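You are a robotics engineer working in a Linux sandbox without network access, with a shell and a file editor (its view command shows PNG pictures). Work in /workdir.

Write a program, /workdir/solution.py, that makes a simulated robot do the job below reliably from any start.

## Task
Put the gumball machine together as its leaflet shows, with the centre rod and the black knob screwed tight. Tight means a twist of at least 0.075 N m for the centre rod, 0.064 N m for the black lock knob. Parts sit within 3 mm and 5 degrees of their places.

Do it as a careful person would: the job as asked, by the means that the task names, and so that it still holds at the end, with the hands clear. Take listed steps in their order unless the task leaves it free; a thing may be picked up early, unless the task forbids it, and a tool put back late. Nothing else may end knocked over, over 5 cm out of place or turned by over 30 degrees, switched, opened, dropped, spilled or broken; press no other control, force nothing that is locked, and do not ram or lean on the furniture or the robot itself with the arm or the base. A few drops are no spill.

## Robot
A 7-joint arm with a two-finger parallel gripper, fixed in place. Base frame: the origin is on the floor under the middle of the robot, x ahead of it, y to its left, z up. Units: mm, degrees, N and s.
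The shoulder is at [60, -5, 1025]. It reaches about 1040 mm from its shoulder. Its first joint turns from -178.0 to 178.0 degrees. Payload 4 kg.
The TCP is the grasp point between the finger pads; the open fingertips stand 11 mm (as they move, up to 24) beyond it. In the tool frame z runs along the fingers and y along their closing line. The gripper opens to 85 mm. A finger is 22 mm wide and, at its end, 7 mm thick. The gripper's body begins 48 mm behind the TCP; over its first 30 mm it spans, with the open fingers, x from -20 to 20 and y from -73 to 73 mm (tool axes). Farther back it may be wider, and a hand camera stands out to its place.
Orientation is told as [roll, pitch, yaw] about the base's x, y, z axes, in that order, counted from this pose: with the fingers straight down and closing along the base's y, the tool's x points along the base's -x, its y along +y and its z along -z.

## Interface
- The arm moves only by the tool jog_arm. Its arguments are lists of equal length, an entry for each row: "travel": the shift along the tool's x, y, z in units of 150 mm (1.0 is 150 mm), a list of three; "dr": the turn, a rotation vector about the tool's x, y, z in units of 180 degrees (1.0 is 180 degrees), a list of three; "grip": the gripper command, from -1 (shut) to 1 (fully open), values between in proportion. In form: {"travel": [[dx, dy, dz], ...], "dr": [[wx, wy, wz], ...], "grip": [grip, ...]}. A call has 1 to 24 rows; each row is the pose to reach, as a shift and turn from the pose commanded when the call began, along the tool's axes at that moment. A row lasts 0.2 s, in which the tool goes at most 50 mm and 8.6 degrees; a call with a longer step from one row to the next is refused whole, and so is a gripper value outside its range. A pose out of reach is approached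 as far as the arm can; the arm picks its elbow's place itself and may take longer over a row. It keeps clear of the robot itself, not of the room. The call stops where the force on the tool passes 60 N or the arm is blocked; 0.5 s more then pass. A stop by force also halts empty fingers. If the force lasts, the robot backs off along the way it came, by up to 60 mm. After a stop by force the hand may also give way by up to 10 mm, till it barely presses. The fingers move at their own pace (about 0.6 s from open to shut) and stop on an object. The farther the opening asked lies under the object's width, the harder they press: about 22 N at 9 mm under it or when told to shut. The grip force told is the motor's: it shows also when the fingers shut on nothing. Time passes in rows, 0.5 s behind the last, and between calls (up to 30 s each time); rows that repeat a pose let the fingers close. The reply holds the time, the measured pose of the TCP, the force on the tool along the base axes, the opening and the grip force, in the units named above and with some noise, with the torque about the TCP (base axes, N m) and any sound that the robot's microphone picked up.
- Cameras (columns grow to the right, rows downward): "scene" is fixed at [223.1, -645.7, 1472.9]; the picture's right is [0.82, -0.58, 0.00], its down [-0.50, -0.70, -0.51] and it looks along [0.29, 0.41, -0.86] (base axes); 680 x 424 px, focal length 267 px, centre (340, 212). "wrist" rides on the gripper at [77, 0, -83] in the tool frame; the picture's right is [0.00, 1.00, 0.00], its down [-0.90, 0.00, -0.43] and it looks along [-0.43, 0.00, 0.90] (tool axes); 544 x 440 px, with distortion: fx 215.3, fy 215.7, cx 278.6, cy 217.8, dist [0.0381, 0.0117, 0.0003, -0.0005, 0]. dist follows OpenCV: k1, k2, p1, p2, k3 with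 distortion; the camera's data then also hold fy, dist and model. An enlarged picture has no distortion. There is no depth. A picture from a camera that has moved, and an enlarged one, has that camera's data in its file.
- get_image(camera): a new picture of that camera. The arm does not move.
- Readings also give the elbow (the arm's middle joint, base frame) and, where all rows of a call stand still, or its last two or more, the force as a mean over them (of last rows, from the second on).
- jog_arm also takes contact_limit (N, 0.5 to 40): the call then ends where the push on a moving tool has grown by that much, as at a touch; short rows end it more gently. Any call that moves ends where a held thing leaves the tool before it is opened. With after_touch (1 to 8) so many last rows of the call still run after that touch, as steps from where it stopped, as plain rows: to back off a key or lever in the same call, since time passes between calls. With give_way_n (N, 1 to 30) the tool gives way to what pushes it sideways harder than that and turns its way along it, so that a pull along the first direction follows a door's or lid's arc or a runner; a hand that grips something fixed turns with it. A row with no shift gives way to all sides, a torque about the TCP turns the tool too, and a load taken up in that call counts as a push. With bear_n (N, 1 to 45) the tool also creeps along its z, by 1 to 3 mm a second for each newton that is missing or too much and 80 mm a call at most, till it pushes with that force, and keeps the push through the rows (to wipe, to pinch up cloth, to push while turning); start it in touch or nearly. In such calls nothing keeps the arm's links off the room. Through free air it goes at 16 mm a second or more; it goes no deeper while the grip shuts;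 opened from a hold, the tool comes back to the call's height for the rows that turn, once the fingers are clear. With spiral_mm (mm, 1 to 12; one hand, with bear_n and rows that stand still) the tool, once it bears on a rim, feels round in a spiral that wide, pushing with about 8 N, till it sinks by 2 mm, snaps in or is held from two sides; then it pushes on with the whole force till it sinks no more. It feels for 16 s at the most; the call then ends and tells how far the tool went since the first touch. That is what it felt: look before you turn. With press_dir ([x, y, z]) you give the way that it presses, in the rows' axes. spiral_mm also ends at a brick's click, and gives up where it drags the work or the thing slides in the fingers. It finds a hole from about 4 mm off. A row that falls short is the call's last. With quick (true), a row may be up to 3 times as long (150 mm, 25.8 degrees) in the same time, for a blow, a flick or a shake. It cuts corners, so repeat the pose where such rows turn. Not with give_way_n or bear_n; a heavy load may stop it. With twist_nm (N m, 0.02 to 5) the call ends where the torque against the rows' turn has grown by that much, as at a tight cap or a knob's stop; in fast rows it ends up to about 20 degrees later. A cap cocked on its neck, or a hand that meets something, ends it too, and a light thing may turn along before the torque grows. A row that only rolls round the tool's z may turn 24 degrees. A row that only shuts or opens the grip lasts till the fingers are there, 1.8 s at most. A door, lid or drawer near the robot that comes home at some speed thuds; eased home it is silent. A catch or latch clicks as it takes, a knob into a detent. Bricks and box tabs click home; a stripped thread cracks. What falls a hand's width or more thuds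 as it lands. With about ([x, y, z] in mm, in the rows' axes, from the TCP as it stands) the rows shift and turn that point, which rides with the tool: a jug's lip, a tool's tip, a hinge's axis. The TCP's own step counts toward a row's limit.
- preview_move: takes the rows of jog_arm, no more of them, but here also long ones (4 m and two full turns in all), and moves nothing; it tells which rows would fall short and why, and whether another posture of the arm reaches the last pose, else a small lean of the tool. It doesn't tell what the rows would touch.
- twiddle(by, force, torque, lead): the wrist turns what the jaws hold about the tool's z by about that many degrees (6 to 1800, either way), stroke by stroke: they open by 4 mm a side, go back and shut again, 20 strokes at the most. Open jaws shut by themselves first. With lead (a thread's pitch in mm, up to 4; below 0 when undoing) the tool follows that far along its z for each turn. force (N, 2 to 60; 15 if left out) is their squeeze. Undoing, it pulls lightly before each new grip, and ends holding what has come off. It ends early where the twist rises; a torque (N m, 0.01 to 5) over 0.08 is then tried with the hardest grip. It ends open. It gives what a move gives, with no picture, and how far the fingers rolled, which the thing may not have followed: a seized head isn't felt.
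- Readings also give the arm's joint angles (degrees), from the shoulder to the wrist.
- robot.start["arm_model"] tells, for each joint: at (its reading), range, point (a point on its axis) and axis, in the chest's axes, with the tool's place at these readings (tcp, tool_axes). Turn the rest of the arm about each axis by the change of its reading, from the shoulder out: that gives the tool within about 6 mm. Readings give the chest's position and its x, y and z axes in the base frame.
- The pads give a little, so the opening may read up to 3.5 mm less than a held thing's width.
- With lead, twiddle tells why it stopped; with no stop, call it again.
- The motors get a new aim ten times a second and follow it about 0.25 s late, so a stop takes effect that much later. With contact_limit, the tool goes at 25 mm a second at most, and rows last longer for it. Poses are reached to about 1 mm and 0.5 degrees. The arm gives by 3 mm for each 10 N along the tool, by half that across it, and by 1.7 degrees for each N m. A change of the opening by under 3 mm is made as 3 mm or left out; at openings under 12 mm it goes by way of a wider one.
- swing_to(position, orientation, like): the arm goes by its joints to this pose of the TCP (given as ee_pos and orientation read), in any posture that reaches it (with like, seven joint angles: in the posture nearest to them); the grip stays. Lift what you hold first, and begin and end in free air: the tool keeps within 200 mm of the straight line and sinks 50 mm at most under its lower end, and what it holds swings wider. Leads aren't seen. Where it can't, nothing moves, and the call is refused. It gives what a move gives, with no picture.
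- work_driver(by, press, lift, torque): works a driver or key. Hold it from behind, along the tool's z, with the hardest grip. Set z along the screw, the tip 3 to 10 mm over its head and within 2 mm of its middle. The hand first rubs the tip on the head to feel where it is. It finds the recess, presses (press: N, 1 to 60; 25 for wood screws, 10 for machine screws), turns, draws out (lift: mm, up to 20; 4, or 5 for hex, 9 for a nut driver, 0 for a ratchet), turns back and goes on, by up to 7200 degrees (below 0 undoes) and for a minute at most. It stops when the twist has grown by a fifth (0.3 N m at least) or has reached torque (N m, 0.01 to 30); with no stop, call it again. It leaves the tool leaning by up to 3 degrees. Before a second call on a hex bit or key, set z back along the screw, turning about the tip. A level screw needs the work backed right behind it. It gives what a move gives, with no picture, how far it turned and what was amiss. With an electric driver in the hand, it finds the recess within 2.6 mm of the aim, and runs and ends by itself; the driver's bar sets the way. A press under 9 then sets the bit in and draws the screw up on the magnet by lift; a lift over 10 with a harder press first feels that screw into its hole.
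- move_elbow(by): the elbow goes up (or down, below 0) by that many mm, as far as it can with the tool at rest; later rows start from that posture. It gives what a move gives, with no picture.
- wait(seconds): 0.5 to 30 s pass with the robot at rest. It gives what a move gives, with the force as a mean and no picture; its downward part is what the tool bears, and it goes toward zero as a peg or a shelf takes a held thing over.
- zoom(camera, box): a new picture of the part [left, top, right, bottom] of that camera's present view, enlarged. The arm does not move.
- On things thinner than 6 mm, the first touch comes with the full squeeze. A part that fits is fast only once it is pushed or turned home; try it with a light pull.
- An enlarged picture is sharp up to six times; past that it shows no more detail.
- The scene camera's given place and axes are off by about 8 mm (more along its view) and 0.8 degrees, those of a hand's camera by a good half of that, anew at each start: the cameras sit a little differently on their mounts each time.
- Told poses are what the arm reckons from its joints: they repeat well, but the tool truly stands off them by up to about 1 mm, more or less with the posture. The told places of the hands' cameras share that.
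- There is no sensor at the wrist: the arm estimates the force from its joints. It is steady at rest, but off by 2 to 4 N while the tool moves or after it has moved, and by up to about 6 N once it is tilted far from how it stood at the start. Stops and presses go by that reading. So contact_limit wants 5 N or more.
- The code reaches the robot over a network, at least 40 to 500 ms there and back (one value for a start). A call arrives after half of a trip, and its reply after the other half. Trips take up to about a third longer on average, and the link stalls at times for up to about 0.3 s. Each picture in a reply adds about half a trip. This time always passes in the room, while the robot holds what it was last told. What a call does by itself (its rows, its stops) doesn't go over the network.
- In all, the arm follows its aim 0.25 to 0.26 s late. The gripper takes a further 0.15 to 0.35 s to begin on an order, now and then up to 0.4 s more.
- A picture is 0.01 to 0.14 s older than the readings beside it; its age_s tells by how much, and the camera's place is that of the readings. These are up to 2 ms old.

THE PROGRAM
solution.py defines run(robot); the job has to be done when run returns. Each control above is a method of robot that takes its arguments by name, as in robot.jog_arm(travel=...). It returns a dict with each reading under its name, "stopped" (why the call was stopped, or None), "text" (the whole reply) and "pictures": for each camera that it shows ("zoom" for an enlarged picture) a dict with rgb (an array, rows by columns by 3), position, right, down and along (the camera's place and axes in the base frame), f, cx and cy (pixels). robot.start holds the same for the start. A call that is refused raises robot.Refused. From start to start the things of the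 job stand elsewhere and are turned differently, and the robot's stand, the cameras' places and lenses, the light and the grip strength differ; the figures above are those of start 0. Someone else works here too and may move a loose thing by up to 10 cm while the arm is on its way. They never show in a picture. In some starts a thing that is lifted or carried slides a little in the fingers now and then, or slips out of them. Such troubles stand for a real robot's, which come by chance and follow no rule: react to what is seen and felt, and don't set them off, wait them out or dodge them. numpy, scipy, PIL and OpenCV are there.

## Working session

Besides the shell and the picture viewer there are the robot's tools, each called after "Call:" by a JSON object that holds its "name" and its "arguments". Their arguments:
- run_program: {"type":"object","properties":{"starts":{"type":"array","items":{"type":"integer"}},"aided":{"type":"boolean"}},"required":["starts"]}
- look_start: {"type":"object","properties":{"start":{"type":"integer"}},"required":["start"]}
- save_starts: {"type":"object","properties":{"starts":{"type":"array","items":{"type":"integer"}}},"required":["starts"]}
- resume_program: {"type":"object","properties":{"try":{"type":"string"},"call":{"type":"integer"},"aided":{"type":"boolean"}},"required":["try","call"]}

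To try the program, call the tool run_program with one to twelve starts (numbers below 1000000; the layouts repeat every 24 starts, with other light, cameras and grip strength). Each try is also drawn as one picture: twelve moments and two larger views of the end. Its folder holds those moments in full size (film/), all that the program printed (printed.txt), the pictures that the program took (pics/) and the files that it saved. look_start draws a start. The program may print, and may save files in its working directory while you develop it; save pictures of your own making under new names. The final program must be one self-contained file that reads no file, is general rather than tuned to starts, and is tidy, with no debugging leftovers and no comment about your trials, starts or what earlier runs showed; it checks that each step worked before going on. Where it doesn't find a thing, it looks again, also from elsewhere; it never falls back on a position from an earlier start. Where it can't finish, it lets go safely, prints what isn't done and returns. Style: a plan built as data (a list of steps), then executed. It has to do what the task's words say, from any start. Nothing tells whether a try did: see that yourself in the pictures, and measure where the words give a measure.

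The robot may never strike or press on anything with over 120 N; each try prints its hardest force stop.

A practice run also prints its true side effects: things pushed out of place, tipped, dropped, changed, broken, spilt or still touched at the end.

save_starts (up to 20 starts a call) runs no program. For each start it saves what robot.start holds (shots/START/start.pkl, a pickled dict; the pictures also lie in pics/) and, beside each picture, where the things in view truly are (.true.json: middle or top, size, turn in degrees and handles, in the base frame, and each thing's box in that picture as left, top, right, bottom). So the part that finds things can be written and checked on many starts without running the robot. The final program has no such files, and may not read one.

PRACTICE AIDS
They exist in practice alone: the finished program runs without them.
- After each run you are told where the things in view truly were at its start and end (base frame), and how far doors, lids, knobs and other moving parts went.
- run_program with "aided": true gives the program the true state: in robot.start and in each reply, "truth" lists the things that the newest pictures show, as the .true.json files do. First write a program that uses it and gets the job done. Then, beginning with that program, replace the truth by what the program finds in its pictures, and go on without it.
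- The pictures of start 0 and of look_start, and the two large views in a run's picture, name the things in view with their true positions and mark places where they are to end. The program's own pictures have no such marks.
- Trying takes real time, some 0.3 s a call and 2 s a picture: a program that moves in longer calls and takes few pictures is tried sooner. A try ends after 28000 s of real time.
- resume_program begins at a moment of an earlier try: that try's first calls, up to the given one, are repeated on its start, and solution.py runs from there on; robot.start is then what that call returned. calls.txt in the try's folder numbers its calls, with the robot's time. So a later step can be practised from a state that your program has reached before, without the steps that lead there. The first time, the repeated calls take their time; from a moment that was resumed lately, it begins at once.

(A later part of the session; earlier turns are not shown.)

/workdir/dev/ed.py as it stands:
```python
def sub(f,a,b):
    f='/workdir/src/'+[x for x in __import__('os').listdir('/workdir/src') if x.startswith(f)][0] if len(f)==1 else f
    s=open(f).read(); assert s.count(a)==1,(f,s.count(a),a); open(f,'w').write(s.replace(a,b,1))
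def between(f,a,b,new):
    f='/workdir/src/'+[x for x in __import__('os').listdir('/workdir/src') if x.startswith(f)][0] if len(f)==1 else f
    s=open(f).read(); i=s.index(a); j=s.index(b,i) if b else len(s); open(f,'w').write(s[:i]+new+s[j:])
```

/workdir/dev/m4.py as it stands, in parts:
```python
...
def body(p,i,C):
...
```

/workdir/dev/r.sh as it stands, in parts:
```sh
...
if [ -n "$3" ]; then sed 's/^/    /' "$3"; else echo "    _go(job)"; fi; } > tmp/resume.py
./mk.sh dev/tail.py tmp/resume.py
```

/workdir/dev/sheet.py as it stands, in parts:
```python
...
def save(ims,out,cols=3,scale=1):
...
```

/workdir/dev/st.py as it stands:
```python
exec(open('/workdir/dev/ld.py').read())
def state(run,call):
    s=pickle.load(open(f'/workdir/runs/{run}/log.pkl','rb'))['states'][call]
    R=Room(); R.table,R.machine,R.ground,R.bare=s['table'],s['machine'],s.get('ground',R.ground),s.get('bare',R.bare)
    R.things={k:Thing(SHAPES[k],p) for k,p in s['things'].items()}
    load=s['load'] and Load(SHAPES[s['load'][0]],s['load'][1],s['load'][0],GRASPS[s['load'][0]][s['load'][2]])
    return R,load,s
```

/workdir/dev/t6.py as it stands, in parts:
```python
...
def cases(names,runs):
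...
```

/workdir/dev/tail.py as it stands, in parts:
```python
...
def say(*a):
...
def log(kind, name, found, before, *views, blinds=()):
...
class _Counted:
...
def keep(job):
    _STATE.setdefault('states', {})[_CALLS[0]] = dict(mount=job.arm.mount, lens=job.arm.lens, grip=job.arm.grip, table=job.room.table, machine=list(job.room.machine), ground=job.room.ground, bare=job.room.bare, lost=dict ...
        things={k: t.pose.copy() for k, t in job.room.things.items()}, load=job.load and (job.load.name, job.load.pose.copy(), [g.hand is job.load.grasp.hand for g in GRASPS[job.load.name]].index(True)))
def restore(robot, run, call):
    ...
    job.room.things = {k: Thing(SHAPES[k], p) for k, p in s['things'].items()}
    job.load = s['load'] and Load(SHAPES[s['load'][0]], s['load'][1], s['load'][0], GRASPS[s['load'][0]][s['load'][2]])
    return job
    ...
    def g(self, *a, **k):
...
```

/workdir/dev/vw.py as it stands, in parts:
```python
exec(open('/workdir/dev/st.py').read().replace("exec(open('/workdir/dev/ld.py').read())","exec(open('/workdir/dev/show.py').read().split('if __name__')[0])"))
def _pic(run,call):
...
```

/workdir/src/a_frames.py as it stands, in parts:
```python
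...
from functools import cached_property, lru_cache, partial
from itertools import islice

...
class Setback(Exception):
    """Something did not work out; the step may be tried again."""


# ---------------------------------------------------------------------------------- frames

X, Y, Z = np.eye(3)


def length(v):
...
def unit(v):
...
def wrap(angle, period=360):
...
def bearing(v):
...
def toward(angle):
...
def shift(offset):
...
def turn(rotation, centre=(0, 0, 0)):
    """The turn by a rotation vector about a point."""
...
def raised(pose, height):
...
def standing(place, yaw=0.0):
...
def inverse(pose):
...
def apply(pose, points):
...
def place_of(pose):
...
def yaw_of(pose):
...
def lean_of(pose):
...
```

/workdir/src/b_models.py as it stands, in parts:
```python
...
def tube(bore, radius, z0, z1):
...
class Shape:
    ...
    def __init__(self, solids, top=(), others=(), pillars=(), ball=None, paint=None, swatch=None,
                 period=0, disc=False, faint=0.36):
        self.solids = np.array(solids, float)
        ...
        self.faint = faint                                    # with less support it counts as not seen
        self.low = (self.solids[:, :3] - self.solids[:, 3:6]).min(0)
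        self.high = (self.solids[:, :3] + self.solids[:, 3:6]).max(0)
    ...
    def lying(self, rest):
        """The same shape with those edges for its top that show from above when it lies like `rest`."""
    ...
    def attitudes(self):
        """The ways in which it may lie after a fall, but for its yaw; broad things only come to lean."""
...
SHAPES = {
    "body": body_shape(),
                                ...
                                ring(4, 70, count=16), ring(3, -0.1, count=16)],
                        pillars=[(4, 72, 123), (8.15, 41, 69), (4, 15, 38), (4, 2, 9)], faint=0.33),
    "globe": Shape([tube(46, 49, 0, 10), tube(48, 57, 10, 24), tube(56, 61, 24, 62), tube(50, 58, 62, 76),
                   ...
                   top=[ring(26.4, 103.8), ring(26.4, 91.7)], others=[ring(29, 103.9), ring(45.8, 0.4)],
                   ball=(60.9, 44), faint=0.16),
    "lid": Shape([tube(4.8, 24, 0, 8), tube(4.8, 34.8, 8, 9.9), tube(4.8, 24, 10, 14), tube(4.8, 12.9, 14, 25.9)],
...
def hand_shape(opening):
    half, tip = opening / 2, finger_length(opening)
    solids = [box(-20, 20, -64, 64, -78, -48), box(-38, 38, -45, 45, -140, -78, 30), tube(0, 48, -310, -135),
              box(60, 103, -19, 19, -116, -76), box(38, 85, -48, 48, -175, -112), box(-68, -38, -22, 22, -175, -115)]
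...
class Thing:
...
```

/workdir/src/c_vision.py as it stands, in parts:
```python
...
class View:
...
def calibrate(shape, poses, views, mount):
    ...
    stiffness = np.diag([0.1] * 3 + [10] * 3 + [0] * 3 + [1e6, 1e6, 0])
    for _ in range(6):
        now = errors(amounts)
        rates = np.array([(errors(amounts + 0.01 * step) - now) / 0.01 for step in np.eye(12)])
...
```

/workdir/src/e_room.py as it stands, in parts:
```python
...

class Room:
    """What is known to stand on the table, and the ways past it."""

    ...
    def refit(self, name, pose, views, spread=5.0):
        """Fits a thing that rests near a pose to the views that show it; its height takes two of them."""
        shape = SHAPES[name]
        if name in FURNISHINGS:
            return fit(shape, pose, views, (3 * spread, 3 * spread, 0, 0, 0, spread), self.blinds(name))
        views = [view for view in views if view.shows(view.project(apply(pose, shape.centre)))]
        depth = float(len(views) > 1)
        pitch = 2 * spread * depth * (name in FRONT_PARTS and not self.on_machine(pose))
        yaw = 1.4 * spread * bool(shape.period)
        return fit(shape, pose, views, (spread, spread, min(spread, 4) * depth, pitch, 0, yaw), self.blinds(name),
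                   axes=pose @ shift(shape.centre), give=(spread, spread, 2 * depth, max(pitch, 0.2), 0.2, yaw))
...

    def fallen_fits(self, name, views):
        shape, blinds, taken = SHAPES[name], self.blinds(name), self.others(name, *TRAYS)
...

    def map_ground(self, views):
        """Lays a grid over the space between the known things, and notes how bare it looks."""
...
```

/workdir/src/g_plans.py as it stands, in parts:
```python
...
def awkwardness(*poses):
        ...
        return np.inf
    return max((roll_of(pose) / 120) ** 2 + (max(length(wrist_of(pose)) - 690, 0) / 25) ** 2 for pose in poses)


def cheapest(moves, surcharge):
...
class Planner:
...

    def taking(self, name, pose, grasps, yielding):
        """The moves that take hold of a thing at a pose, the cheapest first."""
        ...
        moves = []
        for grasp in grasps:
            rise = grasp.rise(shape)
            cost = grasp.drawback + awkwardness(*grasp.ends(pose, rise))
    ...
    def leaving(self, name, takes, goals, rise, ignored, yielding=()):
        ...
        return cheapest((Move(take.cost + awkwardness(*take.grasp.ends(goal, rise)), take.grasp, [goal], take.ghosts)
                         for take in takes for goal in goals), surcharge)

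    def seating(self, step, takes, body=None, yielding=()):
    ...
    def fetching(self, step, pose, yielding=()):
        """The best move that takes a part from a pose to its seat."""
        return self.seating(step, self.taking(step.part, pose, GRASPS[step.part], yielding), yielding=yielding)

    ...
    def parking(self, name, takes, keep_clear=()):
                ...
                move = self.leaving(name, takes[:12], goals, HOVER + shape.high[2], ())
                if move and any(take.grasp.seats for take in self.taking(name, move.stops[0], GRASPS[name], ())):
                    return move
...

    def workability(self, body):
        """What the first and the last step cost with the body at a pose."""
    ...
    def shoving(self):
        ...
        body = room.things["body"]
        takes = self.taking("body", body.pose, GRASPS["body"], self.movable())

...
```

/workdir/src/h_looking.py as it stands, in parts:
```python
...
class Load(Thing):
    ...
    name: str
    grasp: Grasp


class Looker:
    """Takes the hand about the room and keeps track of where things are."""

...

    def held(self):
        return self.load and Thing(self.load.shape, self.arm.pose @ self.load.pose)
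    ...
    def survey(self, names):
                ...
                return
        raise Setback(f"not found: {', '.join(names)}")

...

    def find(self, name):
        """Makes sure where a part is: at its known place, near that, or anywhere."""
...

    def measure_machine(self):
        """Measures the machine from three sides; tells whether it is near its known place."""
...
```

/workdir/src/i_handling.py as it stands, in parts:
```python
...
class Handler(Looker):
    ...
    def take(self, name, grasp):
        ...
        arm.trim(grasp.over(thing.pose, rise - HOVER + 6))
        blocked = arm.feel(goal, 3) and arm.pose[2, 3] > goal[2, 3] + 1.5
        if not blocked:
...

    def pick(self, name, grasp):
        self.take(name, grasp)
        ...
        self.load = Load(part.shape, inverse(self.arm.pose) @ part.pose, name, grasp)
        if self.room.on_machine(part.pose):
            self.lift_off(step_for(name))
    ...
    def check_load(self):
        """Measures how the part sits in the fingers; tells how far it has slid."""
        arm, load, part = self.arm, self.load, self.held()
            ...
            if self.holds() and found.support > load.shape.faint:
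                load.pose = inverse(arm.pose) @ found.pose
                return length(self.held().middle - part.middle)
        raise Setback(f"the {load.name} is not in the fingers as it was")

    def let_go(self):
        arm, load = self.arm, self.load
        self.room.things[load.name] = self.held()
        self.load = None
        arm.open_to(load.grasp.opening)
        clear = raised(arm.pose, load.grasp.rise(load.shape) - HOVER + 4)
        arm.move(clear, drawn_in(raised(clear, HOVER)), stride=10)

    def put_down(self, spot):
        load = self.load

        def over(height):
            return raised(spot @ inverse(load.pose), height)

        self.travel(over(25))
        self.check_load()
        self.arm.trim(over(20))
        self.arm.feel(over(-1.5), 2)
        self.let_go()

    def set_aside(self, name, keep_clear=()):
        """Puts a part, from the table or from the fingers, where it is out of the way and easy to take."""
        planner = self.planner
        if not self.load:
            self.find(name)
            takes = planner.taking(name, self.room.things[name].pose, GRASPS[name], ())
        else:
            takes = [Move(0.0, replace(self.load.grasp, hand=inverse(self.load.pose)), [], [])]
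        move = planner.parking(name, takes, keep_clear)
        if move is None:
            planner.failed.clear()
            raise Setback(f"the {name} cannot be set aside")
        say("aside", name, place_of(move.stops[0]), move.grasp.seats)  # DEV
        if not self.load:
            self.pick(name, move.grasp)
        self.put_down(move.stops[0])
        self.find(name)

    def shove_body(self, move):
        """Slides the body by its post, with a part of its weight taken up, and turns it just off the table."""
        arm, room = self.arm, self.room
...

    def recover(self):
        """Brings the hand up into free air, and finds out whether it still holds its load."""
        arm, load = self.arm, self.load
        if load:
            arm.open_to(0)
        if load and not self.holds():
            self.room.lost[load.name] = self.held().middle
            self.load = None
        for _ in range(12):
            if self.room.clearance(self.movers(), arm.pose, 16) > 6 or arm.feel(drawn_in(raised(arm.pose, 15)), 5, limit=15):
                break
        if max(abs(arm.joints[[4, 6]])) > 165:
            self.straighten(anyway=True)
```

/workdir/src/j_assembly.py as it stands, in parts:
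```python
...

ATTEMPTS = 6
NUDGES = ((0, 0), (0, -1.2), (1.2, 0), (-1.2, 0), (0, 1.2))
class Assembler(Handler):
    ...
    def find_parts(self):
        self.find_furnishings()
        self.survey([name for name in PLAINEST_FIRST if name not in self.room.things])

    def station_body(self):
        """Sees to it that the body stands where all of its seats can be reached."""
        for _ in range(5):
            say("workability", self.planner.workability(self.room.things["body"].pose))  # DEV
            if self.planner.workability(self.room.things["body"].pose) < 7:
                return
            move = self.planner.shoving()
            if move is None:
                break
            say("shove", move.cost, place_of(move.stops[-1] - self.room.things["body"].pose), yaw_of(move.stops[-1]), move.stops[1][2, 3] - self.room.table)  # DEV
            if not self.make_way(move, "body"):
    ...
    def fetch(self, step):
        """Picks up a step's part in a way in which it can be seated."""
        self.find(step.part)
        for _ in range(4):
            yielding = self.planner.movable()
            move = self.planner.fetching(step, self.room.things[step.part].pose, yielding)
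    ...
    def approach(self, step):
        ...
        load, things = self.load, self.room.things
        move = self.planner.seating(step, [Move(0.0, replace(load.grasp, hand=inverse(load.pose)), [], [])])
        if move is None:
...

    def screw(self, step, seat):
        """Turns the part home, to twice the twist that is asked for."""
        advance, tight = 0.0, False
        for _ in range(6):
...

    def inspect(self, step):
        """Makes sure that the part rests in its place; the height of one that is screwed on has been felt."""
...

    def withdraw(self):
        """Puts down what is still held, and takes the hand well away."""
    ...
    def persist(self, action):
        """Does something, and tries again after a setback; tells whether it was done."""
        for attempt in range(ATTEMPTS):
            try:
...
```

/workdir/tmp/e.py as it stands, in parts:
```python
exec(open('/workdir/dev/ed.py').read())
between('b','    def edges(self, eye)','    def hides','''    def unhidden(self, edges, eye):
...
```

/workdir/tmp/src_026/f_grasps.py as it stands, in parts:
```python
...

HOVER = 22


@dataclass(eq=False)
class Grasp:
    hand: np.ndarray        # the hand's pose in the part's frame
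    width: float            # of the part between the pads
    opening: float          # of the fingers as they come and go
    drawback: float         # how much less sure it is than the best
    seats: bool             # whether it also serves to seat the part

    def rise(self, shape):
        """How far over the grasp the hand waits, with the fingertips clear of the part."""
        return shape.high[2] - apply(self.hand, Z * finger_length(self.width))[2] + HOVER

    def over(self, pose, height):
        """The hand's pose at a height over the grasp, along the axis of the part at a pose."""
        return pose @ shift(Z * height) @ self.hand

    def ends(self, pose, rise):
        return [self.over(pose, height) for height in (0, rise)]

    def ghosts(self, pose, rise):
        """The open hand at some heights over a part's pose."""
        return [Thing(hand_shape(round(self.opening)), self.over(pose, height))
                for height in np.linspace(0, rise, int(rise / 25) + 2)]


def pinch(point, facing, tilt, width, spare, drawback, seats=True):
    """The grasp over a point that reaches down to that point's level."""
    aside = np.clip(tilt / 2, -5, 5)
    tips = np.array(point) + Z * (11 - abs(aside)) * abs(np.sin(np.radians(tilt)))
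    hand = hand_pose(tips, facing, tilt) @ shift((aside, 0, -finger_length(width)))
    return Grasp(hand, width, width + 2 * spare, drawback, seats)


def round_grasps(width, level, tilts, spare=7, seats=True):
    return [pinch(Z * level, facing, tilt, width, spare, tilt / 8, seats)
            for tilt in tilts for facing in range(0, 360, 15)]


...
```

View /workdir/tmp/a.png

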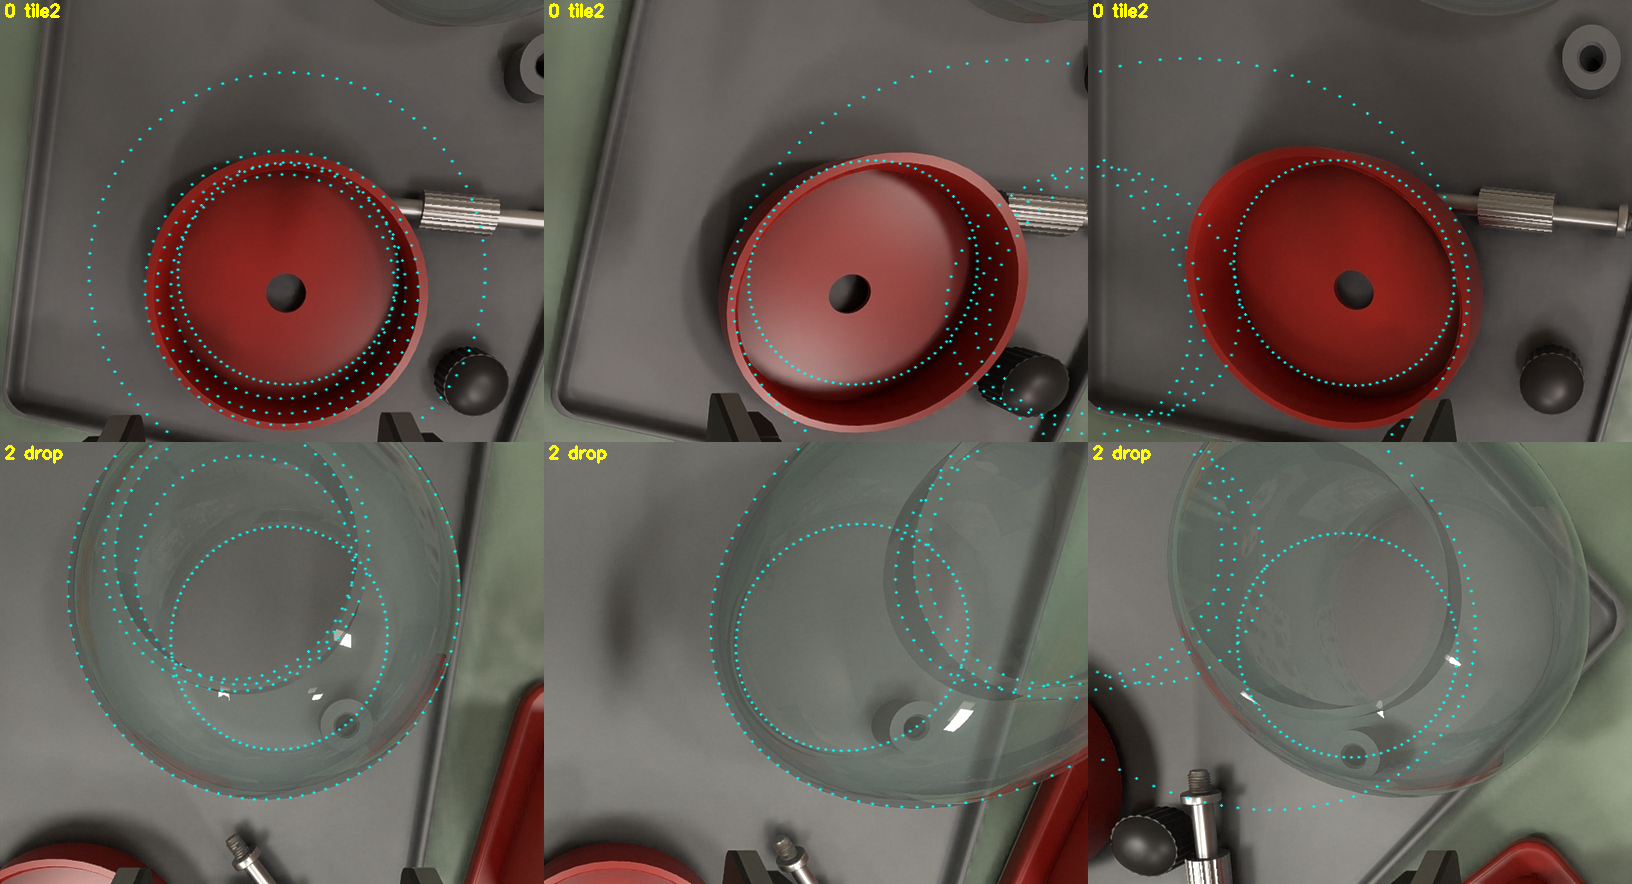

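```bash
cd /workdir && cp -r src tmp/src_030 && python3 - <<'E'
exec(open('/workdir/dev/ed.py').read())
sub('a','''    """Something did not work out; the step may be tried again."""
''','''    """Something did not work out; the step may be tried again."""
    attempts = 1


class Missing(Setback):
    """A whole search has been in vain, which uses up several attempts."""
    attempts = 5
''')
sub('b','period=0, disc=False, faint=0.36):','period=0, disc=False, faint=0.36, sure=0.49):')
sub('b','''        self.low = (''','''        self.sure = sure                                      # the support needed where it is not expected
        self.low = (''')
sub('b','(4, 2, 9)], faint=0.33),','(4, 2, 9)], faint=0.3, sure=0.35),')
sub('b','ball=(60.9, 44), faint=0.16),','ball=(60.9, 44), faint=0.16, sure=0.2),')
sub('e','''class Room:
''','''def askew(name, pose):
    return lean_of(pose) > (10 if name in FRONT_PARTS else 3.5)


class Room:
''')
sub('e','''        depth = float(len(views) > 1)
''','''        depth = float(len(views) > 1)
        if askew(name, pose):
            return fit(shape, pose, views, spread * np.array([1, 1, depth, depth, depth, 1]), self.blinds(name))
''')
between('e','    def fallen_fits','    def map_ground','''    def fit_fallen(self, name, views, level):
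        """The best fit, if any, of a part that lies on a level in any attitude; the first view is from above."""
        shape, blinds = SHAPES[name], self.blinds(name)
        taken = self.others(name, *TRAYS) if level == self.table else []

        def raised_best(pose):
            back = views[0].eye - apply(pose, shape.centre)
            return max((judge(shape, shift(back * up / back[2]) @ pose, views, blinds, 9) for up in (-2, 4, 10, 17)),
                       key=lambda found: found.support)

        def possible(part):
            return -4 < part.bottom - level < 35 and all(part.room_to(thing, 0) > -3.4 for thing in taken)

        def improved(poses, spread):
            poses = [best_turned(shape, pose, views, 8, blinds) if shape.disc else pose for pose in poses]
            fits = [fit(shape, pose, views, (spread,) * 3 + (2.5 * spread,) * 3, blinds) for pose in poses]
            return sorted((found for found in fits if possible(Thing(shape, found.pose))), key=lambda found: -found.merit)

        guesses = [guess for rest in shape.attitudes()
                   for guess in scan(shape.lying(rest), raised(rest, level + 2), views[0], taken, 2, coarse=True)]
        fits = [raised_best(pose) for _, pose in sorted(guesses, key=lambda guess: -guess[0])[:120]]
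        fits = improved([found.pose for found in sorted(fits, key=lambda found: -found.support)[:16]], 5)
        twins = [found.pose @ turn(axis * 180, shape.solids[0, :3]) for found in fits[:2] for axis in (X, Y, Z)]
        return next(iter(improved([found.pose for found in fits[:5]] + twins, 3)), None)

''')
sub('b','tube(0, 48, -310, -135),','tube(0, 48, -350, -135),')

between('f','HOVER = 22','def pinch','''HOVER = 22
STEEPEST_TILT = 62


@dataclass(eq=False)
class Grasp:
    hand: np.ndarray        # the hand's pose in the part's frame
    width: float            # of the part between the pads
    opening: float          # of the fingers as they come and go
    drawback: float         # how much less sure it is than the best
    seats: bool             # whether it also serves to seat the part
    slanting: bool = False  # whether the hand comes along its fingers rather than along the part's axis

    @property
    def way(self):
        return -self.hand[:3, 2] if self.slanting else Z

    def rise(self, shape):
        """How far back from the grasp the hand waits, with the fingertips clear of the part."""
        return (shape.skin @ self.way).max() - apply(self.hand, Z * finger_length(self.width)) @ self.way + HOVER

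    def over(self, pose, height):
        """The hand's pose, drawn back from the grasp of the part at a pose."""
        return pose @ shift(self.way * height) @ self.hand

    def ends(self, pose, rise):
        lifted = [raised(pose @ self.hand, rise)] if self.slanting else []
        return [self.over(pose, height) for height in (0, rise)] + lifted

    def ghosts(self, pose, rise):
        """The open hand on its way to the part at a pose."""
        return [Thing(hand_shape(round(self.opening)), self.over(pose, height))
                for height in np.linspace(0, rise, int(rise / 25) + 2)]

    def tilt(self, pose):
        return 180 - lean_of(pose @ self.hand)

    def clears_ground(self, part):
        """Whether the hand stays over the part's lowest point, and the more so the farther from the fingertips."""
        return self.tilt(part.pose) < STEEPEST_TILT and all(
            (apply(part.pose @ self.hand, skin)[:, 2] - part.bottom > np.clip(-skin[:, 2] / 6, 1.2, 10)).all()
            for skin in (hand_shape(round(opening)).skin for opening in (self.width, self.opening)))

    def clears_part(self, shape):
        return all(Thing(hand_shape(round(opening)), self.hand).room_to(Thing(shape, np.eye(4)), 1) > 0.5
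                   for opening in (self.width + 2, self.opening))


''')
s=open('src/f_grasps.py').read().rstrip('\n')
s+='''

# Where a part that has fallen over can be pinched: the point, the closing line and the width.
PINCHES = {
    "chute": [((0, -16, 10), X, 34), ((0, -2, 9), X, 60), ((0, -2, 26), X, 60),
              *(((x, -2, z), Y, 5) for x, z in ((-25, 18), (25, 18), (0, 30)))],
    "coin mechanism": [((0, -19, 16), X, 10), ((0, -2, 12), X, 60), ((0, -2, 35), X, 60),
                       *(((x, -2, z), Y, 5) for x, z in ((-24, 12), (24, 12), (-24, 35), (24, 35), (0, 41)))],
    "centre rod": [(Z * 55, toward(angle), 16) for angle in range(0, 180, 15)],
    "knob": [(Z * 7, toward(angle), 28.5) for angle in range(0, 180, 15)],
}


def slanting_grasps(name, part):
    """The grasps of a fallen part from all sides, each as deep as the ground and the part allow."""
    for point, across, width in PINCHES.get(name, ()):
        for closing, swivel in product((across, -across), range(0, 360, 8)):
            fingers = apply(turn(closing * swivel), Z)
            frame = shift(point)
            frame[:3, :3] = np.c_[np.cross(closing, fingers), closing, fingers]
            grasps = (Grasp(frame @ shift(Z * (depth - finger_length(width))), width, width + 14, (9 - depth) / 3,
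                            seats=name == "centre rod", slanting=True) for depth in (9, 7, 5, 3, 1, -1))
            yield from islice((grasp for grasp in grasps if grasp.clears_ground(part) and grasp.clears_part(part.shape)), 1)


def grasps_for(name, pose):
    if not askew(name, pose):
        return GRASPS[name]
    part = Thing(SHAPES[name], pose)
    upright = [grasp for grasp in GRASPS[name] if lean_of(pose) < 40 and grasp.clears_ground(part)]
    return [*upright, *slanting_grasps(name, part)]


'''
open('src/f_grasps.py','w').write(s)
sub('a','import islice','import islice, product')

sub('g','''    return max((roll_of(pose) / 120) ** 2 + (max(length(wrist_of(pose)) - 690, 0) / 25) ** 2 for pose in poses)
''','''    return max((roll_of(pose) / 120) ** 2 + (max(length(wrist_of(pose)) - 690, 0) / 25) ** 2
               + (max(25 - posture_for(pose)[5], 0) / 10) ** 2 + (max(150 - lean_of(pose), 0) / 20) ** 2 for pose in poses)
''')
sub('g','def taking(self, name, pose, grasps, yielding):','def taking(self, name, pose, yielding=()):')
sub('g','        for grasp in grasps:\n            rise','        for grasp in grasps_for(name, pose):\n            rise')
sub('g','''                         for take in takes for goal in goals), surcharge)''','''                         for take in takes for goal in goals
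                         if not take.grasp.slanting or take.grasp.clears_ground(Thing(SHAPES[name], goal))), surcharge)''')
sub('g','self.taking(step.part, pose, GRASPS[step.part], yielding)','self.taking(step.part, pose, yielding)')
sub('g','self.taking(name, move.stops[0], GRASPS[name], ())','self.taking(name, move.stops[0])')
sub('g','self.taking("body", body.pose, GRASPS["body"], self.movable())','self.taking("body", body.pose, self.movable())')
sub('g','''        shape = SHAPES[name]
        for spot in islice(self.spots(name, keep_clear), 40):''','''        shape, takes = SHAPES[name], [take for take in takes if not take.grasp.slanting]
        for spot in islice(self.spots(name, keep_clear), 40):''')
sub('g','''    def workability(self, body):''','''    def righting(self, name, takes, keep_clear=()):
        """A move that leaves a fallen part on a free spot, as nearly upright as the hand can bring it."""
        shape, options = SHAPES[name], []
        for take, lean in product(takes, range(0, 100, 6)):
            part = Thing(shape, turn(unit(tilt_of(take.grasp.hand)) * -lean))
            if take.grasp.slanting and take.grasp.clears_ground(part):
                options.append((take.cost + lean / 5 + (take.grasp.tilt(part.pose) / 35) ** 2, take, part))
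        options.sort(key=lambda option: option[0])
        for limit, spot in product((2, np.inf), islice(self.spots(name, keep_clear), 15)):
            centre = apply(spot, shape.centre * (1, 1, 0))
            for _, take, part in options[:12]:
                rest = shift(centre - [*part.middle[:2], part.bottom]) @ part.pose
                goals = [turn(Z * yaw, centre) @ rest for yaw in range(0, 360, 20)]
                move = self.leaving(name, [take], goals, take.grasp.rise(shape), ())
                if move and move.cost < take.cost + 3 + limit:
                    return move
        return None

    def workability(self, body):''')

sub('h','''    grasp: Grasp


class Looker''','''    grasp: Grasp
    doubts: int = 0         # how often in a row the camera has not made it out


class Looker''')
between('h','    def find(self, name):','    def measure_machine','''    def likely_places(self, name):
        """Where to look for a lost part: on the machine, around its last place, and wherever it seems to stand."""
        def standing_in(views):
            return [room.things.pop(name).middle * (1, 1, 0) + Z * room.table] if room.locate(name, views) else []

        def around(distance, step):
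            places = [near + toward(angle) * distance for angle in range(0, 360, step)]
            return [place for place in places if 330 < reach_to(place) < 900]

        room = self.room
        near = room.lost[name] * (1, 1, 0) + Z * room.table
        seat = apply(room.things["body"].pose, step_for(name).seat)
        if length((seat - near)[:2]) < 70:
            yield seat
        yield from standing_in([self.look(near, 380, 340, 0, 12, slant) for slant in (15, -15)])
        yield near
        yield from around(130, 60)
        for views in self.overviews():
            yield from standing_in(views)
        yield from around(250, 30)

    def search_at(self, name, place):
        """Looks closely for a part at a place, and again where it seems to be; tells whether it was found."""
        shape, level = SHAPES[name], place[2]
        for _ in range(3):
            views = [self.look(place, 165 + shape.radius, 195 + shape.radius, 0, 12, slant) for slant in (0, 25, -25)]
            found = self.room.fit_fallen(name, views, level)
            log("fallen", name, found or Fit(shift(place), 0, 0, 0), shift(place - shape.centre), *views, blinds=self.room.blinds(name))  # DEV
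            if not found or found.support < shape.faint:
                return False
            part = Thing(shape, found.pose)
            if length((part.middle - place)[:2]) < 45:
                break
            place = part.middle
        if lean_of(part.pose) < 3.5:
            part.pose = standing(part.middle, yaw_of(part.pose)) @ shift(-shape.centre)
        if found.support > shape.sure and found.seen > 0.5:
            self.room.things[name] = part
            say("SHOW found", name, part.middle, "lean", lean_of(part.pose))  # DEV
        return name in self.room.things

    def find(self, name):
        """Makes sure where a part is, and how it lies."""
        part = self.room.things.get(name)
        if part and self.sight(name, self.look_twice(part, part.shape.radius + 120), 6):
            return
        for place in self.likely_places(name):
            try:
                if self.search_at(name, place):
                    return
            except Setback:
                self.get_clear()
        raise Missing(f"the {name} was not found")

''')
sub('h','''        raise Setback(f"not found: {', '.join(names)}")''','''        raise Missing(f"not found: {', '.join(names)}")''')
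sub('h','''    def held(self):''','''    def get_clear(self):
        """Brings the hand up into free air; tells whether nothing held it back."""
        arm = self.arm
        for _ in range(12):
            if self.room.clearance(self.movers(), arm.pose, 16) > 6:
                break
            if arm.feel(drawn_in(raised(arm.pose, 15)), 5, limit=12):
                return False
        if max(abs(arm.joints[[4, 6]])) > 165:
            self.straighten(anyway=True)
        return True

    def held(self):''')

sub('i','arm.pose[2, 3] > goal[2, 3] + 1.5','place_of(arm.pose - goal) @ thing.pose[:3, :3] @ grasp.way > 1.5')
between('i','    def pick(self','        if self.room.on_machine(part.pose):','''    def hold(self, name, grasp):
        self.take(name, grasp)
        part = self.room.things.pop(name)
        self.load = Load(part.shape, inverse(self.arm.pose) @ part.pose, name, grasp)

    def pick(self, name, grasp):
        self.hold(name, grasp)
''')
sub('i','if self.room.on_machine(part.pose):','if self.room.on_machine(self.held().pose):')
sub('i','"""Measures how the part sits in the fingers; tells how far it has slid."""','"""Measures how the part sits in the fingers."""')
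sub('i','''                load.pose = inverse(arm.pose) @ found.pose
                return length(self.held().middle - part.middle)
''','''                load.pose, load.doubts = inverse(arm.pose) @ found.pose, 0
                return
        load.doubts += 1
''')
between('i','    def let_go','    def shove_body','''    def let_go(self):
        arm, load, part = self.arm, self.load, self.held()
        self.room.things[load.name] = part
        self.load = None
        arm.open_to(load.grasp.opening)
        way = part.pose[:3, :3] @ load.grasp.way
        clear = shift(way * (load.grasp.rise(load.shape) - HOVER + 4)) @ arm.pose
        arm.move(clear, drawn_in(raised(clear, HOVER)), stride=10)

    def put_down(self, spot):
        load = self.load

        def over(height):
            return raised(spot @ inverse(load.pose), height)

        self.travel(over(40 if load.doubts else 25))
        if not load.doubts:
            self.check_load()
            self.arm.trim(over(20))
        self.arm.feel(over(-1.5), 2)
        self.let_go()
        if load.doubts or lean_of(spot) > 10:
            self.room.lose(load.name)

    def present_hold(self):
        return [Move(0.0, replace(self.load.grasp, hand=inverse(self.load.pose)), [], [])]

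    def set_aside(self, name, keep_clear=()):
        """Puts a part, from the table or from the fingers, where it is out of the way and easy to take."""
        planner = self.planner
        if not self.load:
            self.find(name)
        takes = self.present_hold() if self.load else planner.taking(name, self.room.things[name].pose)
        move = planner.parking(name, takes, keep_clear) or planner.righting(name, takes, keep_clear)
        if move is None:
            planner.failed.clear()
            raise Setback(f"the {name} cannot be set aside")
        say("aside", name, place_of(move.stops[0]), move.grasp.seats, "lean", lean_of(move.stops[0]), "w", move.grasp.width, "tilts", 180 - lean_of(move.ghosts[0].pose), move.grasp.tilt(move.stops[0]), "cost", move.cost)  # DEV
        if not self.load:
            self.pick(name, move.grasp)
        self.put_down(move.stops[0])
        self.find(name)

''')
between('i','    def recover',None,'''    def recover(self):
        """Finds out whether the fingers still hold their load, and gets the hand clear, without a load that is stuck."""
        if self.load:
            self.arm.open_to(0)
            if not self.holds():
                self.room.lost[self.load.name] = self.held().middle
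                self.load = None
        start = self.arm.pose
        if not self.get_clear() and self.load and self.room.on_machine(self.held().pose):
            self.arm.move(start, stride=3)
            self.let_go()


''')

sub('j','ATTEMPTS = 6','ATTEMPTS = 12')
sub('j','''        self.survey([name for name in PLAINEST_FIRST if name not in self.room.things])
''','''        self.survey([name for name in PLAINEST_FIRST if name not in self.room.things])
        for name in ("centre rod", "globe"):
            self.find(name)

    def take_stock(self, wanted=None):
        """Sets aside a load that is of no use, and looks for what has got lost."""
        if self.load and (self.load.name != wanted or self.load.doubts > 1):
            self.set_aside(self.load.name)
        for name in PLAINEST_FIRST:
            if name not in self.room.things and not self.load:
                self.find(name)
''')
sub('j','''can be reached."""
        for _ in range(5):''','''can be reached."""
        self.take_stock()
        for _ in range(5):''')
sub('j','''        self.find(step.part)
        for _ in range(4):
            yielding''','''        for _ in range(6):
            yielding''')
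sub('j','self.planner.seating(step, [Move(0.0, replace(load.grasp, hand=inverse(load.pose)), [], [])])','self.planner.seating(step, self.present_hold())')
between('j','    def screw','        advance, tight = 0.0','''    def square_up(self, step):
        """Takes a new hold, along its axis, of a part that stands on its thread."""
        self.let_go()
        part = self.room.things[step.part]
        part.pose = standing(place_of(part.pose))
        takes = [take for take in self.planner.taking(step.part, part.pose) if take.grasp.seats]
        if not takes:
            raise Setback(f"the {step.part} cannot be taken along its axis")
        self.hold(step.part, takes[0].grasp)

    def screw(self, step, seat):
        """Turns the part home, to twice the twist that is asked for."""
        if lean_of(self.load.pose) < 175 or length(self.load.pose[:2, 3]) > 3:
            self.square_up(step)
''')
between('j','    def inspect','    def withdraw','''    def sits_right(self, step):
        part = self.room.things[step.part]
        rest = inverse(self.room.things["body"].pose @ shift(step.seat)) @ part.pose
        off = apply(rest, part.shape.centre) - part.shape.centre
        if length(off) < 20: say("rests", off, lean_of(rest), wrap(yaw_of(rest), part.shape.period or 1))  # DEV
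        return length(off) < 3.2 and max(lean_of(rest), abs(wrap(yaw_of(rest), part.shape.period or 1))) < 4.5

    def inspect(self, step):
        """Makes sure that the part rests in its place."""
        part = self.room.things[step.part]
        aside = np.clip(roll_of(self.arm.pose), -90, 90) * (step.part in FRONT_PARTS)
        for _ in range(2):
            if not self.sight(step.part, self.look_twice(part, part.shape.radius + 100, aside), 2):
                break
            if self.sits_right(step):
                return
            self.check_machine()
        raise Setback(f"the {step.part} does not sit right")

    def insert(self, step):
        """Takes the held part to its place; one that is screwed on is checked by feel, any other by sight."""
        seat = self.approach(step)
        self.lower(step, seat)
        if step.twist:
            self.screw(step, seat)
        self.let_go()
        if not step.twist:
            self.inspect(step)

    def assemble(self, step):
        say("==", step.part)  # DEV
        self.take_stock(step.part)
        if not self.load:
            self.find(step.part)
            if step.twist or not self.sits_right(step):
                self.fetch(step)
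        if self.load:
            self.insert(step)
        self.room.machine.append(step.part)

''')
between('j','        for attempt in range(ATTEMPTS):','def run','''        used = 0
        while used < ATTEMPTS:
            try:
                if used:
                    self.recover()
                action()
                return True
            except (Setback, self.arm.robot.Refused) as setback:
                say("SETBACK", setback)  # DEV
                print(f"Setback: {setback}.")
                used += getattr(setback, "attempts", 1)
        return False


''')
sub('dev/tail.py',"[g.hand is job.load.grasp.hand for g in GRASPS[job.load.name]].index(True)","dict(vars(job.load.grasp))")
sub('dev/tail.py',"GRASPS[s['load'][0]][s['load'][2]])","GRASPS[s['load'][0]][s['load'][2]] if isinstance(s['load'][2], int) else Grasp(**s['load'][2]))")
sub('dev/st.py',"GRASPS[s['load'][0]][s['load'][2]])","GRASPS[s['load'][0]][s['load'][2]] if isinstance(s['load'][2], int) else Grasp(**s['load'][2]))")
E
sed -i 's/180 - lean_of(move.ghosts\[0\].pose), move.grasp.tilt/180 - lean_of(move.ghosts[0].pose), move.grasp.tilt/' src/i_handling.py
./mk.sh dev/tail.py
cat > tmp/t.py <<'E'
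exec(open('/workdir/dev/t6.py').read().split("if __name__")[0])
import os
for n,name,R,V,t in cases(sys.argv[1].split(','),(0,2,8,17,18,19)):
    if t['tilt']<10: continue
    f=f'tmp/fit_{n}_{name[:4]}.npy'
    if not os.path.exists(f):
        k='drop' if V['drop'][0].shows(V['drop'][0].project(np.array(t['centre']))) and (n,name)!=(18,'centre rod') else 'tile1'
        np.save(f,R.fit_fallen(name,V[k],R.table).pose)
    pose=np.load(f); R.things[name]=Thing(SHAPES[name],pose); P=Planner(R); t0=time.time()
    G=grasps_for(name,pose); takes=P.taking(name,pose); t1=time.time()
    m=P.fetching(step_for(name),pose,P.movable()); t2=time.time()
    s=f"{n} {name[:5]} lean {lean_of(pose):.0f} grasps {len(G)} takes {len(takes)} {t1-t0:.0f}s"
    d=lambda m: f"cost {m.cost:.1f} w {m.grasp.width} draw {m.grasp.drawback:.1f} tilts {m.grasp.tilt(pose):.0f} {m.grasp.tilt(m.stops[0]):.0f} lean {lean_of(m.stops[0]):.0f} nod {posture_for(pose@m.grasp.hand)[5]:.0f} {posture_for(m.stops[0]@m.grasp.hand)[5]:.0f} roll {roll_of(pose@m.grasp.hand):.0f} {roll_of(m.stops[0]@m.grasp.hand):.0f}"
    if m: print(s,'SEAT',d(m),f'{t2-t1:.0f}s',P.in_the_way(m,name),flush=True); continue
    m=P.parking(name,takes) or P.righting(name,takes)
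    print(s,'PARK',m and d(m),f'{time.time()-t2:.0f}s',flush=True)
E
export OMP_NUM_THREADS=1 OPENBLAS_NUM_THREADS=1; python3 tmp/t.py chute,knob,lid > tmp/o0 2>&1 & python3 tmp/t.py mechanism,rod,wheel > tmp/o1 2>&1; wait; cat tmp/o0 tmp/o1
```

```text
2173 solution.py
0 chute lean 14 grasps 127 takes 81 1s SEAT cost 0.6 w 34 draw 0.5 tilts 10 14 lean 0 nod 52 26 roll 28 12 1s []
0 lid lean 12 grasps 96 takes 62 0s SEAT cost 1.0 w 26 draw 1.0 tilts 11 8 lean 0 nod 63 76 roll -2 -6 1s []
2 lid lean 19 grasps 96 takes 77 0s SEAT cost 0.0 w 26 draw 0.0 tilts 19 0 lean 0 nod 73 77 roll -3 5 1s []
8 chute lean 73 grasps 59 takes 31 1s PARK cost 2.6 w 34 draw 1.3 tilts 38 30 lean 6 nod 31 67 roll -66 -59 0s
8 lid lean 15 grasps 96 takes 15 0s SEAT cost 1.9 w 26 draw 1.9 tilts 15 15 lean 0 nod 63 69 roll -7 -1 0s []
17 chute lean 145 grasps 55 takes 54 1s PARK cost 4.1 w 60 draw 0.7 tilts 45 58 lean 42 nod 67 58 roll -59 92 0s
18 chute lean 21 grasps 120 takes 35 1s SEAT cost 6.9 w 34 draw 0.5 tilts 25 14 lean 0 nod 4 64 roll 50 118 1s []
18 lid lean 11 grasps 96 takes 22 0s SEAT cost 1.9 w 26 draw 1.9 tilts 10 15 lean 0 nod 61 54 roll -7 -1 0s []
19 chute lean 92 grasps 38 takes 4 0s PARK cost 4.8 w 34 draw 1.3 tilts 56 30 lean 6 nod 57 70 roll 88 45 0s
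19 knob lean 16 grasps 263 takes 4 1s PARK cost 3.9 w 28.5 draw 0.0 tilts 16 0 lean 0 nod 79 49 roll -67 30 0s
19 lid lean 23 grasps 96 takes 1 0s SEAT cost 4.6 w 26 draw 2.8 tilts 3 22 lean 0 nod 78 48 roll 109 -5 0s []
0 centr lean 89 grasps 32 takes 24 1s SEAT cost 8.6 w 16 draw 2.7 tilts 29 60 lean 0 nod 65 59 roll 76 -76 0s []
2 coin  lean 14 grasps 185 takes 84 2s SEAT cost 1.8 w 10 draw 1.5 tilts 25 14 lean 0 nod 27 21 roll 29 7 1s []
2 dosin lean 12 grasps 120 takes 75 0s SEAT cost 0.5 w 29.5 draw 0.0 tilts 12 0 lean 0 nod 84 60 roll 13 -10 0s []
8 coin  lean 89 grasps 29 takes 9 0s PARK cost 2.9 w 10 draw 0.7 tilts 9 56 lean 36 nod 67 56 roll 11 -87 0s
8 centr lean 97 grasps 79 takes 9 1s PARK cost 6.4 w 16 draw 1.3 tilts 22 58 lean 18 nod 71 89 roll 111 -63 0s
17 centr lean 87 grasps 42 takes 9 1s PARK cost 7.2 w 16 draw 3.3 tilts 23 56 lean 12 nod 71 55 roll -51 82 0s
18 coin  lean 34 grasps 159 takes 0 1s PARK None 0s
18 centr lean 90 grasps 30 takes 18 1s PARK cost 9.1 w 16 draw 2.7 tilts 15 58 lean 18 nod 85 61 roll -82 -89 0s
19 centr lean 94 grasps 40 takes 25 1s SEAT cost 7.4 w 16 draw 3.3 tilts 34 60 lean 0 nod 56 58 roll 78 -76 0s []
```

```bash
cd /workdir && python3 - <<'E'
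exec(open('/workdir/dev/ed.py').read())
between('f','def slanting_grasps','def grasps_for','''def slanting_grasps(name, part):
    """The grasps of a fallen part from all sides, each as full as the ground and the part allow."""
    for point, across, width in PINCHES.get(name, ()):
        for closing, swivel in product((across, -across), range(0, 360, 8)):
            fingers = apply(turn(closing * swivel), Z)
            frame = shift(point)
            frame[:3, :3] = np.c_[np.cross(closing, fingers), closing, fingers]
            up = np.sign((part.pose @ frame)[2, 0])
            grasps = (Grasp(frame @ shift((up * aside, 0, depth - finger_length(width))), width, width + 14, rank * 0.4,
                            seats=name == "centre rod", slanting=True) for rank, (aside, depth) in enumerate(BITES))
            yield from islice((grasp for grasp in grasps if grasp.clears_ground(part) and grasp.clears_part(part.shape)), 1)


''')
sub('f','''for angle in range(0, 180, 15)],
}
''','''for angle in range(0, 180, 15)],
}
# How far that point lies from the middle of the pads' width, and from their ends.
BITES = ((0, 9), (0, 6), (3, 5.5), (5, 4.5), (6, 3.5), (6.5, 2.5))
''')
E
rm tmp/fit_8_cent.npy; sed -i "s/(n,name)!=(18,'centre rod')/(n,name) not in ((18,'centre rod'),(8,'centre rod'))/" tmp/t.py
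cat > tmp/t2.py <<'E'
exec(open('/workdir/dev/t6.py').read().split("if __name__")[0])
from collections import Counter
for n,name,R,V,t in cases(['mechanism'],(18,)):
    pose=np.load(f'tmp/fit_{n}_{name[:4]}.npy'); R.things[name]=Thing(SHAPES[name],pose)
    print(inverse(R.things['body'].pose)@pose, inverse(R.things['body'].pose)@R.things['chute'].pose)
    C=Counter()
    for g in grasps_for(name,pose):
        rise=g.rise(SHAPES[name]); gh=g.ghosts(pose,rise)
        C[(g.width,awkwardness(*g.ends(pose,rise))<np.inf,*[k for k,th in R.things.items() if k!=name and min(x.room_to(th,8) for x in gh)<1.5])]+=1
    print(C)
E
export OMP_NUM_THREADS=1 OPENBLAS_NUM_THREADS=1; (python3 tmp/t.py chute,knob; python3 tmp/t2.py) > tmp/o0 2>&1 & python3 tmp/t.py mechanism,rod > tmp/o1 2>&1; wait; cat tmp/o0 tmp/o1
```

```text
0 chute lean 14 grasps 140 takes 88 1s SEAT cost 0.6 w 34 draw 0.5 tilts 10 14 lean 0 nod 52 26 roll 28 12 1s []
8 chute lean 73 grasps 55 takes 24 0s PARK cost 1.6 w 34 draw 0.8 tilts 38 24 lean 12 nod 31 62 roll -66 -62 0s
17 chute lean 145 grasps 65 takes 60 1s PARK cost 3.8 w 60 draw 0.4 tilts 45 58 lean 42 nod 67 58 roll -59 92 0s
18 chute lean 21 grasps 123 takes 24 1s SEAT cost 6.9 w 34 draw 0.5 tilts 25 14 lean 0 nod 4 64 roll 50 118 1s []
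19 chute lean 92 grasps 26 takes 4 0s PARK cost 2.7 w 34 draw 0.4 tilts 40 34 lean 18 nod 43 75 roll 80 44 0s
19 knob lean 16 grasps 280 takes 5 1s PARK cost 3.9 w 28.5 draw 0.0 tilts 16 0 lean 0 nod 79 49 roll -67 30 0s
[[ -0.75   0.66   0.    28.69]
 [ -0.55  -0.62   0.56 -93.53]
 [  0.37   0.42   0.83  11.95]
 [  0.     0.     0.     1.  ]] [[  0.56  -0.83  -0.   -45.11]
 [  0.83   0.56   0.   -88.98]
 [  0.    -0.     1.     8.2 ]
 [  0.     0.     0.     1.  ]]
Counter({(5, np.True_, 'body'): 80, (60, np.True_, 'body'): 29, (60, False, 'body'): 14, (5, np.True_, 'body', 'chute'): 14, (60, False): 10, (5, np.True_, 'chute'): 5, (5, np.True_, 'first tray', 'chute'): 4, (10, np.True_, 'body'): 3, (60, False, 'body', 'first tray'): 1, (5, False, 'body'): 1})
0 centr lean 89 grasps 27 takes 13 1s SEAT cost 6.7 w 16 draw 1.6 tilts 29 60 lean 0 nod 64 59 roll 77 -76 0s []
2 coin  lean 14 grasps 172 takes 73 2s SEAT cost 1.8 w 10 draw 1.5 tilts 25 14 lean 0 nod 27 21 roll 29 7 1s []
8 coin  lean 89 grasps 28 takes 7 0s PARK cost 2.7 w 10 draw 0.4 tilts 9 56 lean 36 nod 67 56 roll 11 -87 0s
8 centr lean 90 grasps 26 takes 9 1s SEAT cost 14.5 w 16 draw 1.6 tilts 38 52 lean 0 nod 71 36 roll 81 -48 0s ['globe']
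17 centr lean 87 grasps 35 takes 6 1s PARK cost 6.2 w 16 draw 2.0 tilts 17 58 lean 18 nod 58 57 roll -55 83 0s
18 coin  lean 34 grasps 161 takes 0 1s PARK None 0s
18 centr lean 90 grasps 30 takes 14 1s PARK cost 8.7 w 16 draw 1.6 tilts 15 58 lean 18 nod 84 61 roll -82 -89 0s
19 centr lean 94 grasps 34 takes 24 1s SEAT cost 5.5 w 16 draw 1.6 tilts 42 52 lean 0 nod 62 92 roll -105 -71 0s []
```

```bash
cd /workdir && cat > tmp/t2.py <<'E'
exec(open('/workdir/dev/t6.py').read().split("if __name__")[0])
for n,name,R,V,t in [*cases(['mechanism'],(18,)),*cases(['rod'],(17,18))]:
    pose=np.load(f'tmp/fit_{n}_{name[:4]}.npy'); R.things[name]=Thing(SHAPES[name],pose); print(n,name, 'axis bearing rel', wrap(bearing(pose[:3,2])-bearing(place_of(pose)-SHOULDER)), reach_to(place_of(pose)))
    for g in grasps_for(name,pose):
        rise=g.rise(SHAPES[name]); gh=g.ghosts(pose,rise); h=pose@g.hand
        hit=[k for k,th in R.things.items() if k!=name and min(x.room_to(th,8) for x in gh)<1.5]
        if (name[0:2]=='co' and not hit) or (name[0:2]=='ce' and g.tilt(np.eye(4))<64):
            print(f"  tilt {g.tilt(pose):.0f} camz {h[2,0]:.1f} -> {g.tilt(np.eye(4)):.0f} wrist {[round(length(wrist_of(e))) for e in g.ends(pose,rise)]} roll {roll_of(h):.0f} J {np.round(posture_for(h))}",hit,g.clears_ground(Thing(SHAPES[name],np.eye(4))))
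import pickle
D=pickle.load(open('shots/0/start.pkl','rb')); print([ (j['range']) for j in D['arm_model']['joints']] if 'joints' in D['arm_model'] else D['arm_model'])
E
python3 tmp/t2.py
```

```text
18 coin mechanism axis bearing rel 111.61599666847445 618.3287202178598
  tilt 53 camz -0.7 -> 76 wrist [858, 885, 857] roll -39 J [-81.  93.   0.   0. -13. 138. -45.] [] False
  tilt 46 camz -0.6 -> 68 wrist [835, 861, 835] roll -39 J [-79.  91.   0.   0.  -8. 134. -42.] [] False
  tilt 39 camz -0.5 -> 60 wrist [810, 835, 811] roll -39 J [-77.  90.   0.   0.  -2. 129. -40.] [] False
  tilt 33 camz -0.4 -> 52 wrist [783, 806, 785] roll -40 J [-75.  88.   0.   0.   2. 125. -39.] [] False
  tilt 28 camz -0.3 -> 44 wrist [753, 774, 756] roll -40 J [-73.  87.   0.   0.   7. 120. -38.] [] True
  tilt 28 camz 0.3 -> 44 wrist [753, 774, 756] roll 140 J [-73.  87.   0.   0.   7. 120. 142.] [] True
  tilt 33 camz 0.4 -> 52 wrist [783, 806, 785] roll 140 J [-75.  88.   0.   0.   2. 125. 141.] [] True
  tilt 39 camz 0.5 -> 60 wrist [810, 835, 811] roll 141 J [-77.  90.   0.   0.  -2. 129. 140.] [] True
  tilt 46 camz 0.6 -> 68 wrist [835, 861, 835] roll 141 J [-79.  91.   0.   0.  -8. 134. 138.] [] False
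  tilt 53 camz 0.7 -> 76 wrist [858, 885, 857] roll 141 J [-81.  93.   0.   0. -13. 138. 135.] [] False
17 centre rod axis bearing rel -68.70073021154852 652.7058587830154
  tilt 27 camz 0.5 -> 60 wrist [762, 785, 766] roll 124 J [-57.  88.   0.   0. -22. 109. 120.] ['second tray'] False
  tilt 35 camz 0.6 -> 52 wrist [784, 814, 787] roll 127 J [-60.  90.   0.   0. -28. 113. 121.] ['second tray'] True
  tilt 43 camz 0.7 -> 44 wrist [806, 843, 807] roll 128 J [-62.  92.   0.   0. -34. 116. 121.] ['second tray'] True
  tilt 51 camz 0.8 -> 36 wrist [827, 871, 825] roll 130 J [-64.  94.   0.   0. -41. 119. 120.] ['second tray'] True
  tilt 59 camz 0.9 -> 28 wrist [847, 898, 841] roll 131 J [-65.  97.   0.   0. -47. 123. 119.] ['second tray', 'leaflet'] True
  tilt 43 camz -0.7 -> 44 wrist [806, 843, 807] roll -52 J [-62.  92.   0.   0. -34. 116. -59.] ['second tray'] True
  tilt 35 camz -0.6 -> 52 wrist [784, 814, 787] roll -53 J [-60.  90.   0.   0. -28. 113. -59.] ['second tray'] True
  tilt 27 camz -0.5 -> 60 wrist [762, 785, 766] roll -56 J [-57.  88.   0.   0. -22. 109. -60.] ['second tray'] True
18 centre rod axis bearing rel -92.59064825000821 675.919075918182
  tilt 31 camz 0.5 -> 60 wrist [725, 742, 729] roll 104 J [-76.  81.   0.  19. -28.  93. 105.] [] False
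  tilt 39 camz 0.6 -> 52 wrist [734, 754, 736] roll 106 J [-79.  89.   0.   6. -36. 101. 104.] [] True
  tilt 47 camz 0.7 -> 44 wrist [744, 769, 744] roll 108 J [-81.  93.   0.   0. -43. 106. 103.] [] True
  tilt 39 camz -0.6 -> 52 wrist [734, 754, 736] roll -74 J [-79.  89.   0.   6. -36. 101. -76.] [] True
  tilt 31 camz -0.5 -> 60 wrist [725, 742, 729] roll -76 J [-76.  81.   0.  19. -28.  93. -75.] [] True
{'at': [1.68, 11.85, 37.08, 85.04, -7.14, 85.49, -144.63], 'range': [[-175.0, 175.0], [-126.0, 126.0], [-175.0, 175.0], [2.0, 145.0], [-175.0, 175.0], [-117.0, 117.0], [-175.0, 175.0]], 'point': [[60.0, 0.0, -128.4], [60.2, -5.4, 0.0], [103.5, -10.5, 205.9], [150.3, -4.0, 411.0], [323.4, -119.1, 393.8], [409.6, -180.1, 385.5], [409.7, -179.9, 218.1]], 'axis': [[0.0, 0.0, 1.0], [-0.0294, 0.9996, 0.0], [-0.2052, -0.006, -0.9787], [0.5663, 0.8148, -0.1238], [-0.813, 0.577, 0.0785], [0.5788, 0.8155, 0.0002], [-0.0001, -0.0001, 1.0]], 'slides': [False, False, False, False, False, False, False], 'tcp': [409.7, -179.9, 76.0], 'tool_axes': [[-1.0, 0.0, -0.0001], [0.0, 1.0, 0.0001], [0.0001, 0.0001, -1.0]]}
```

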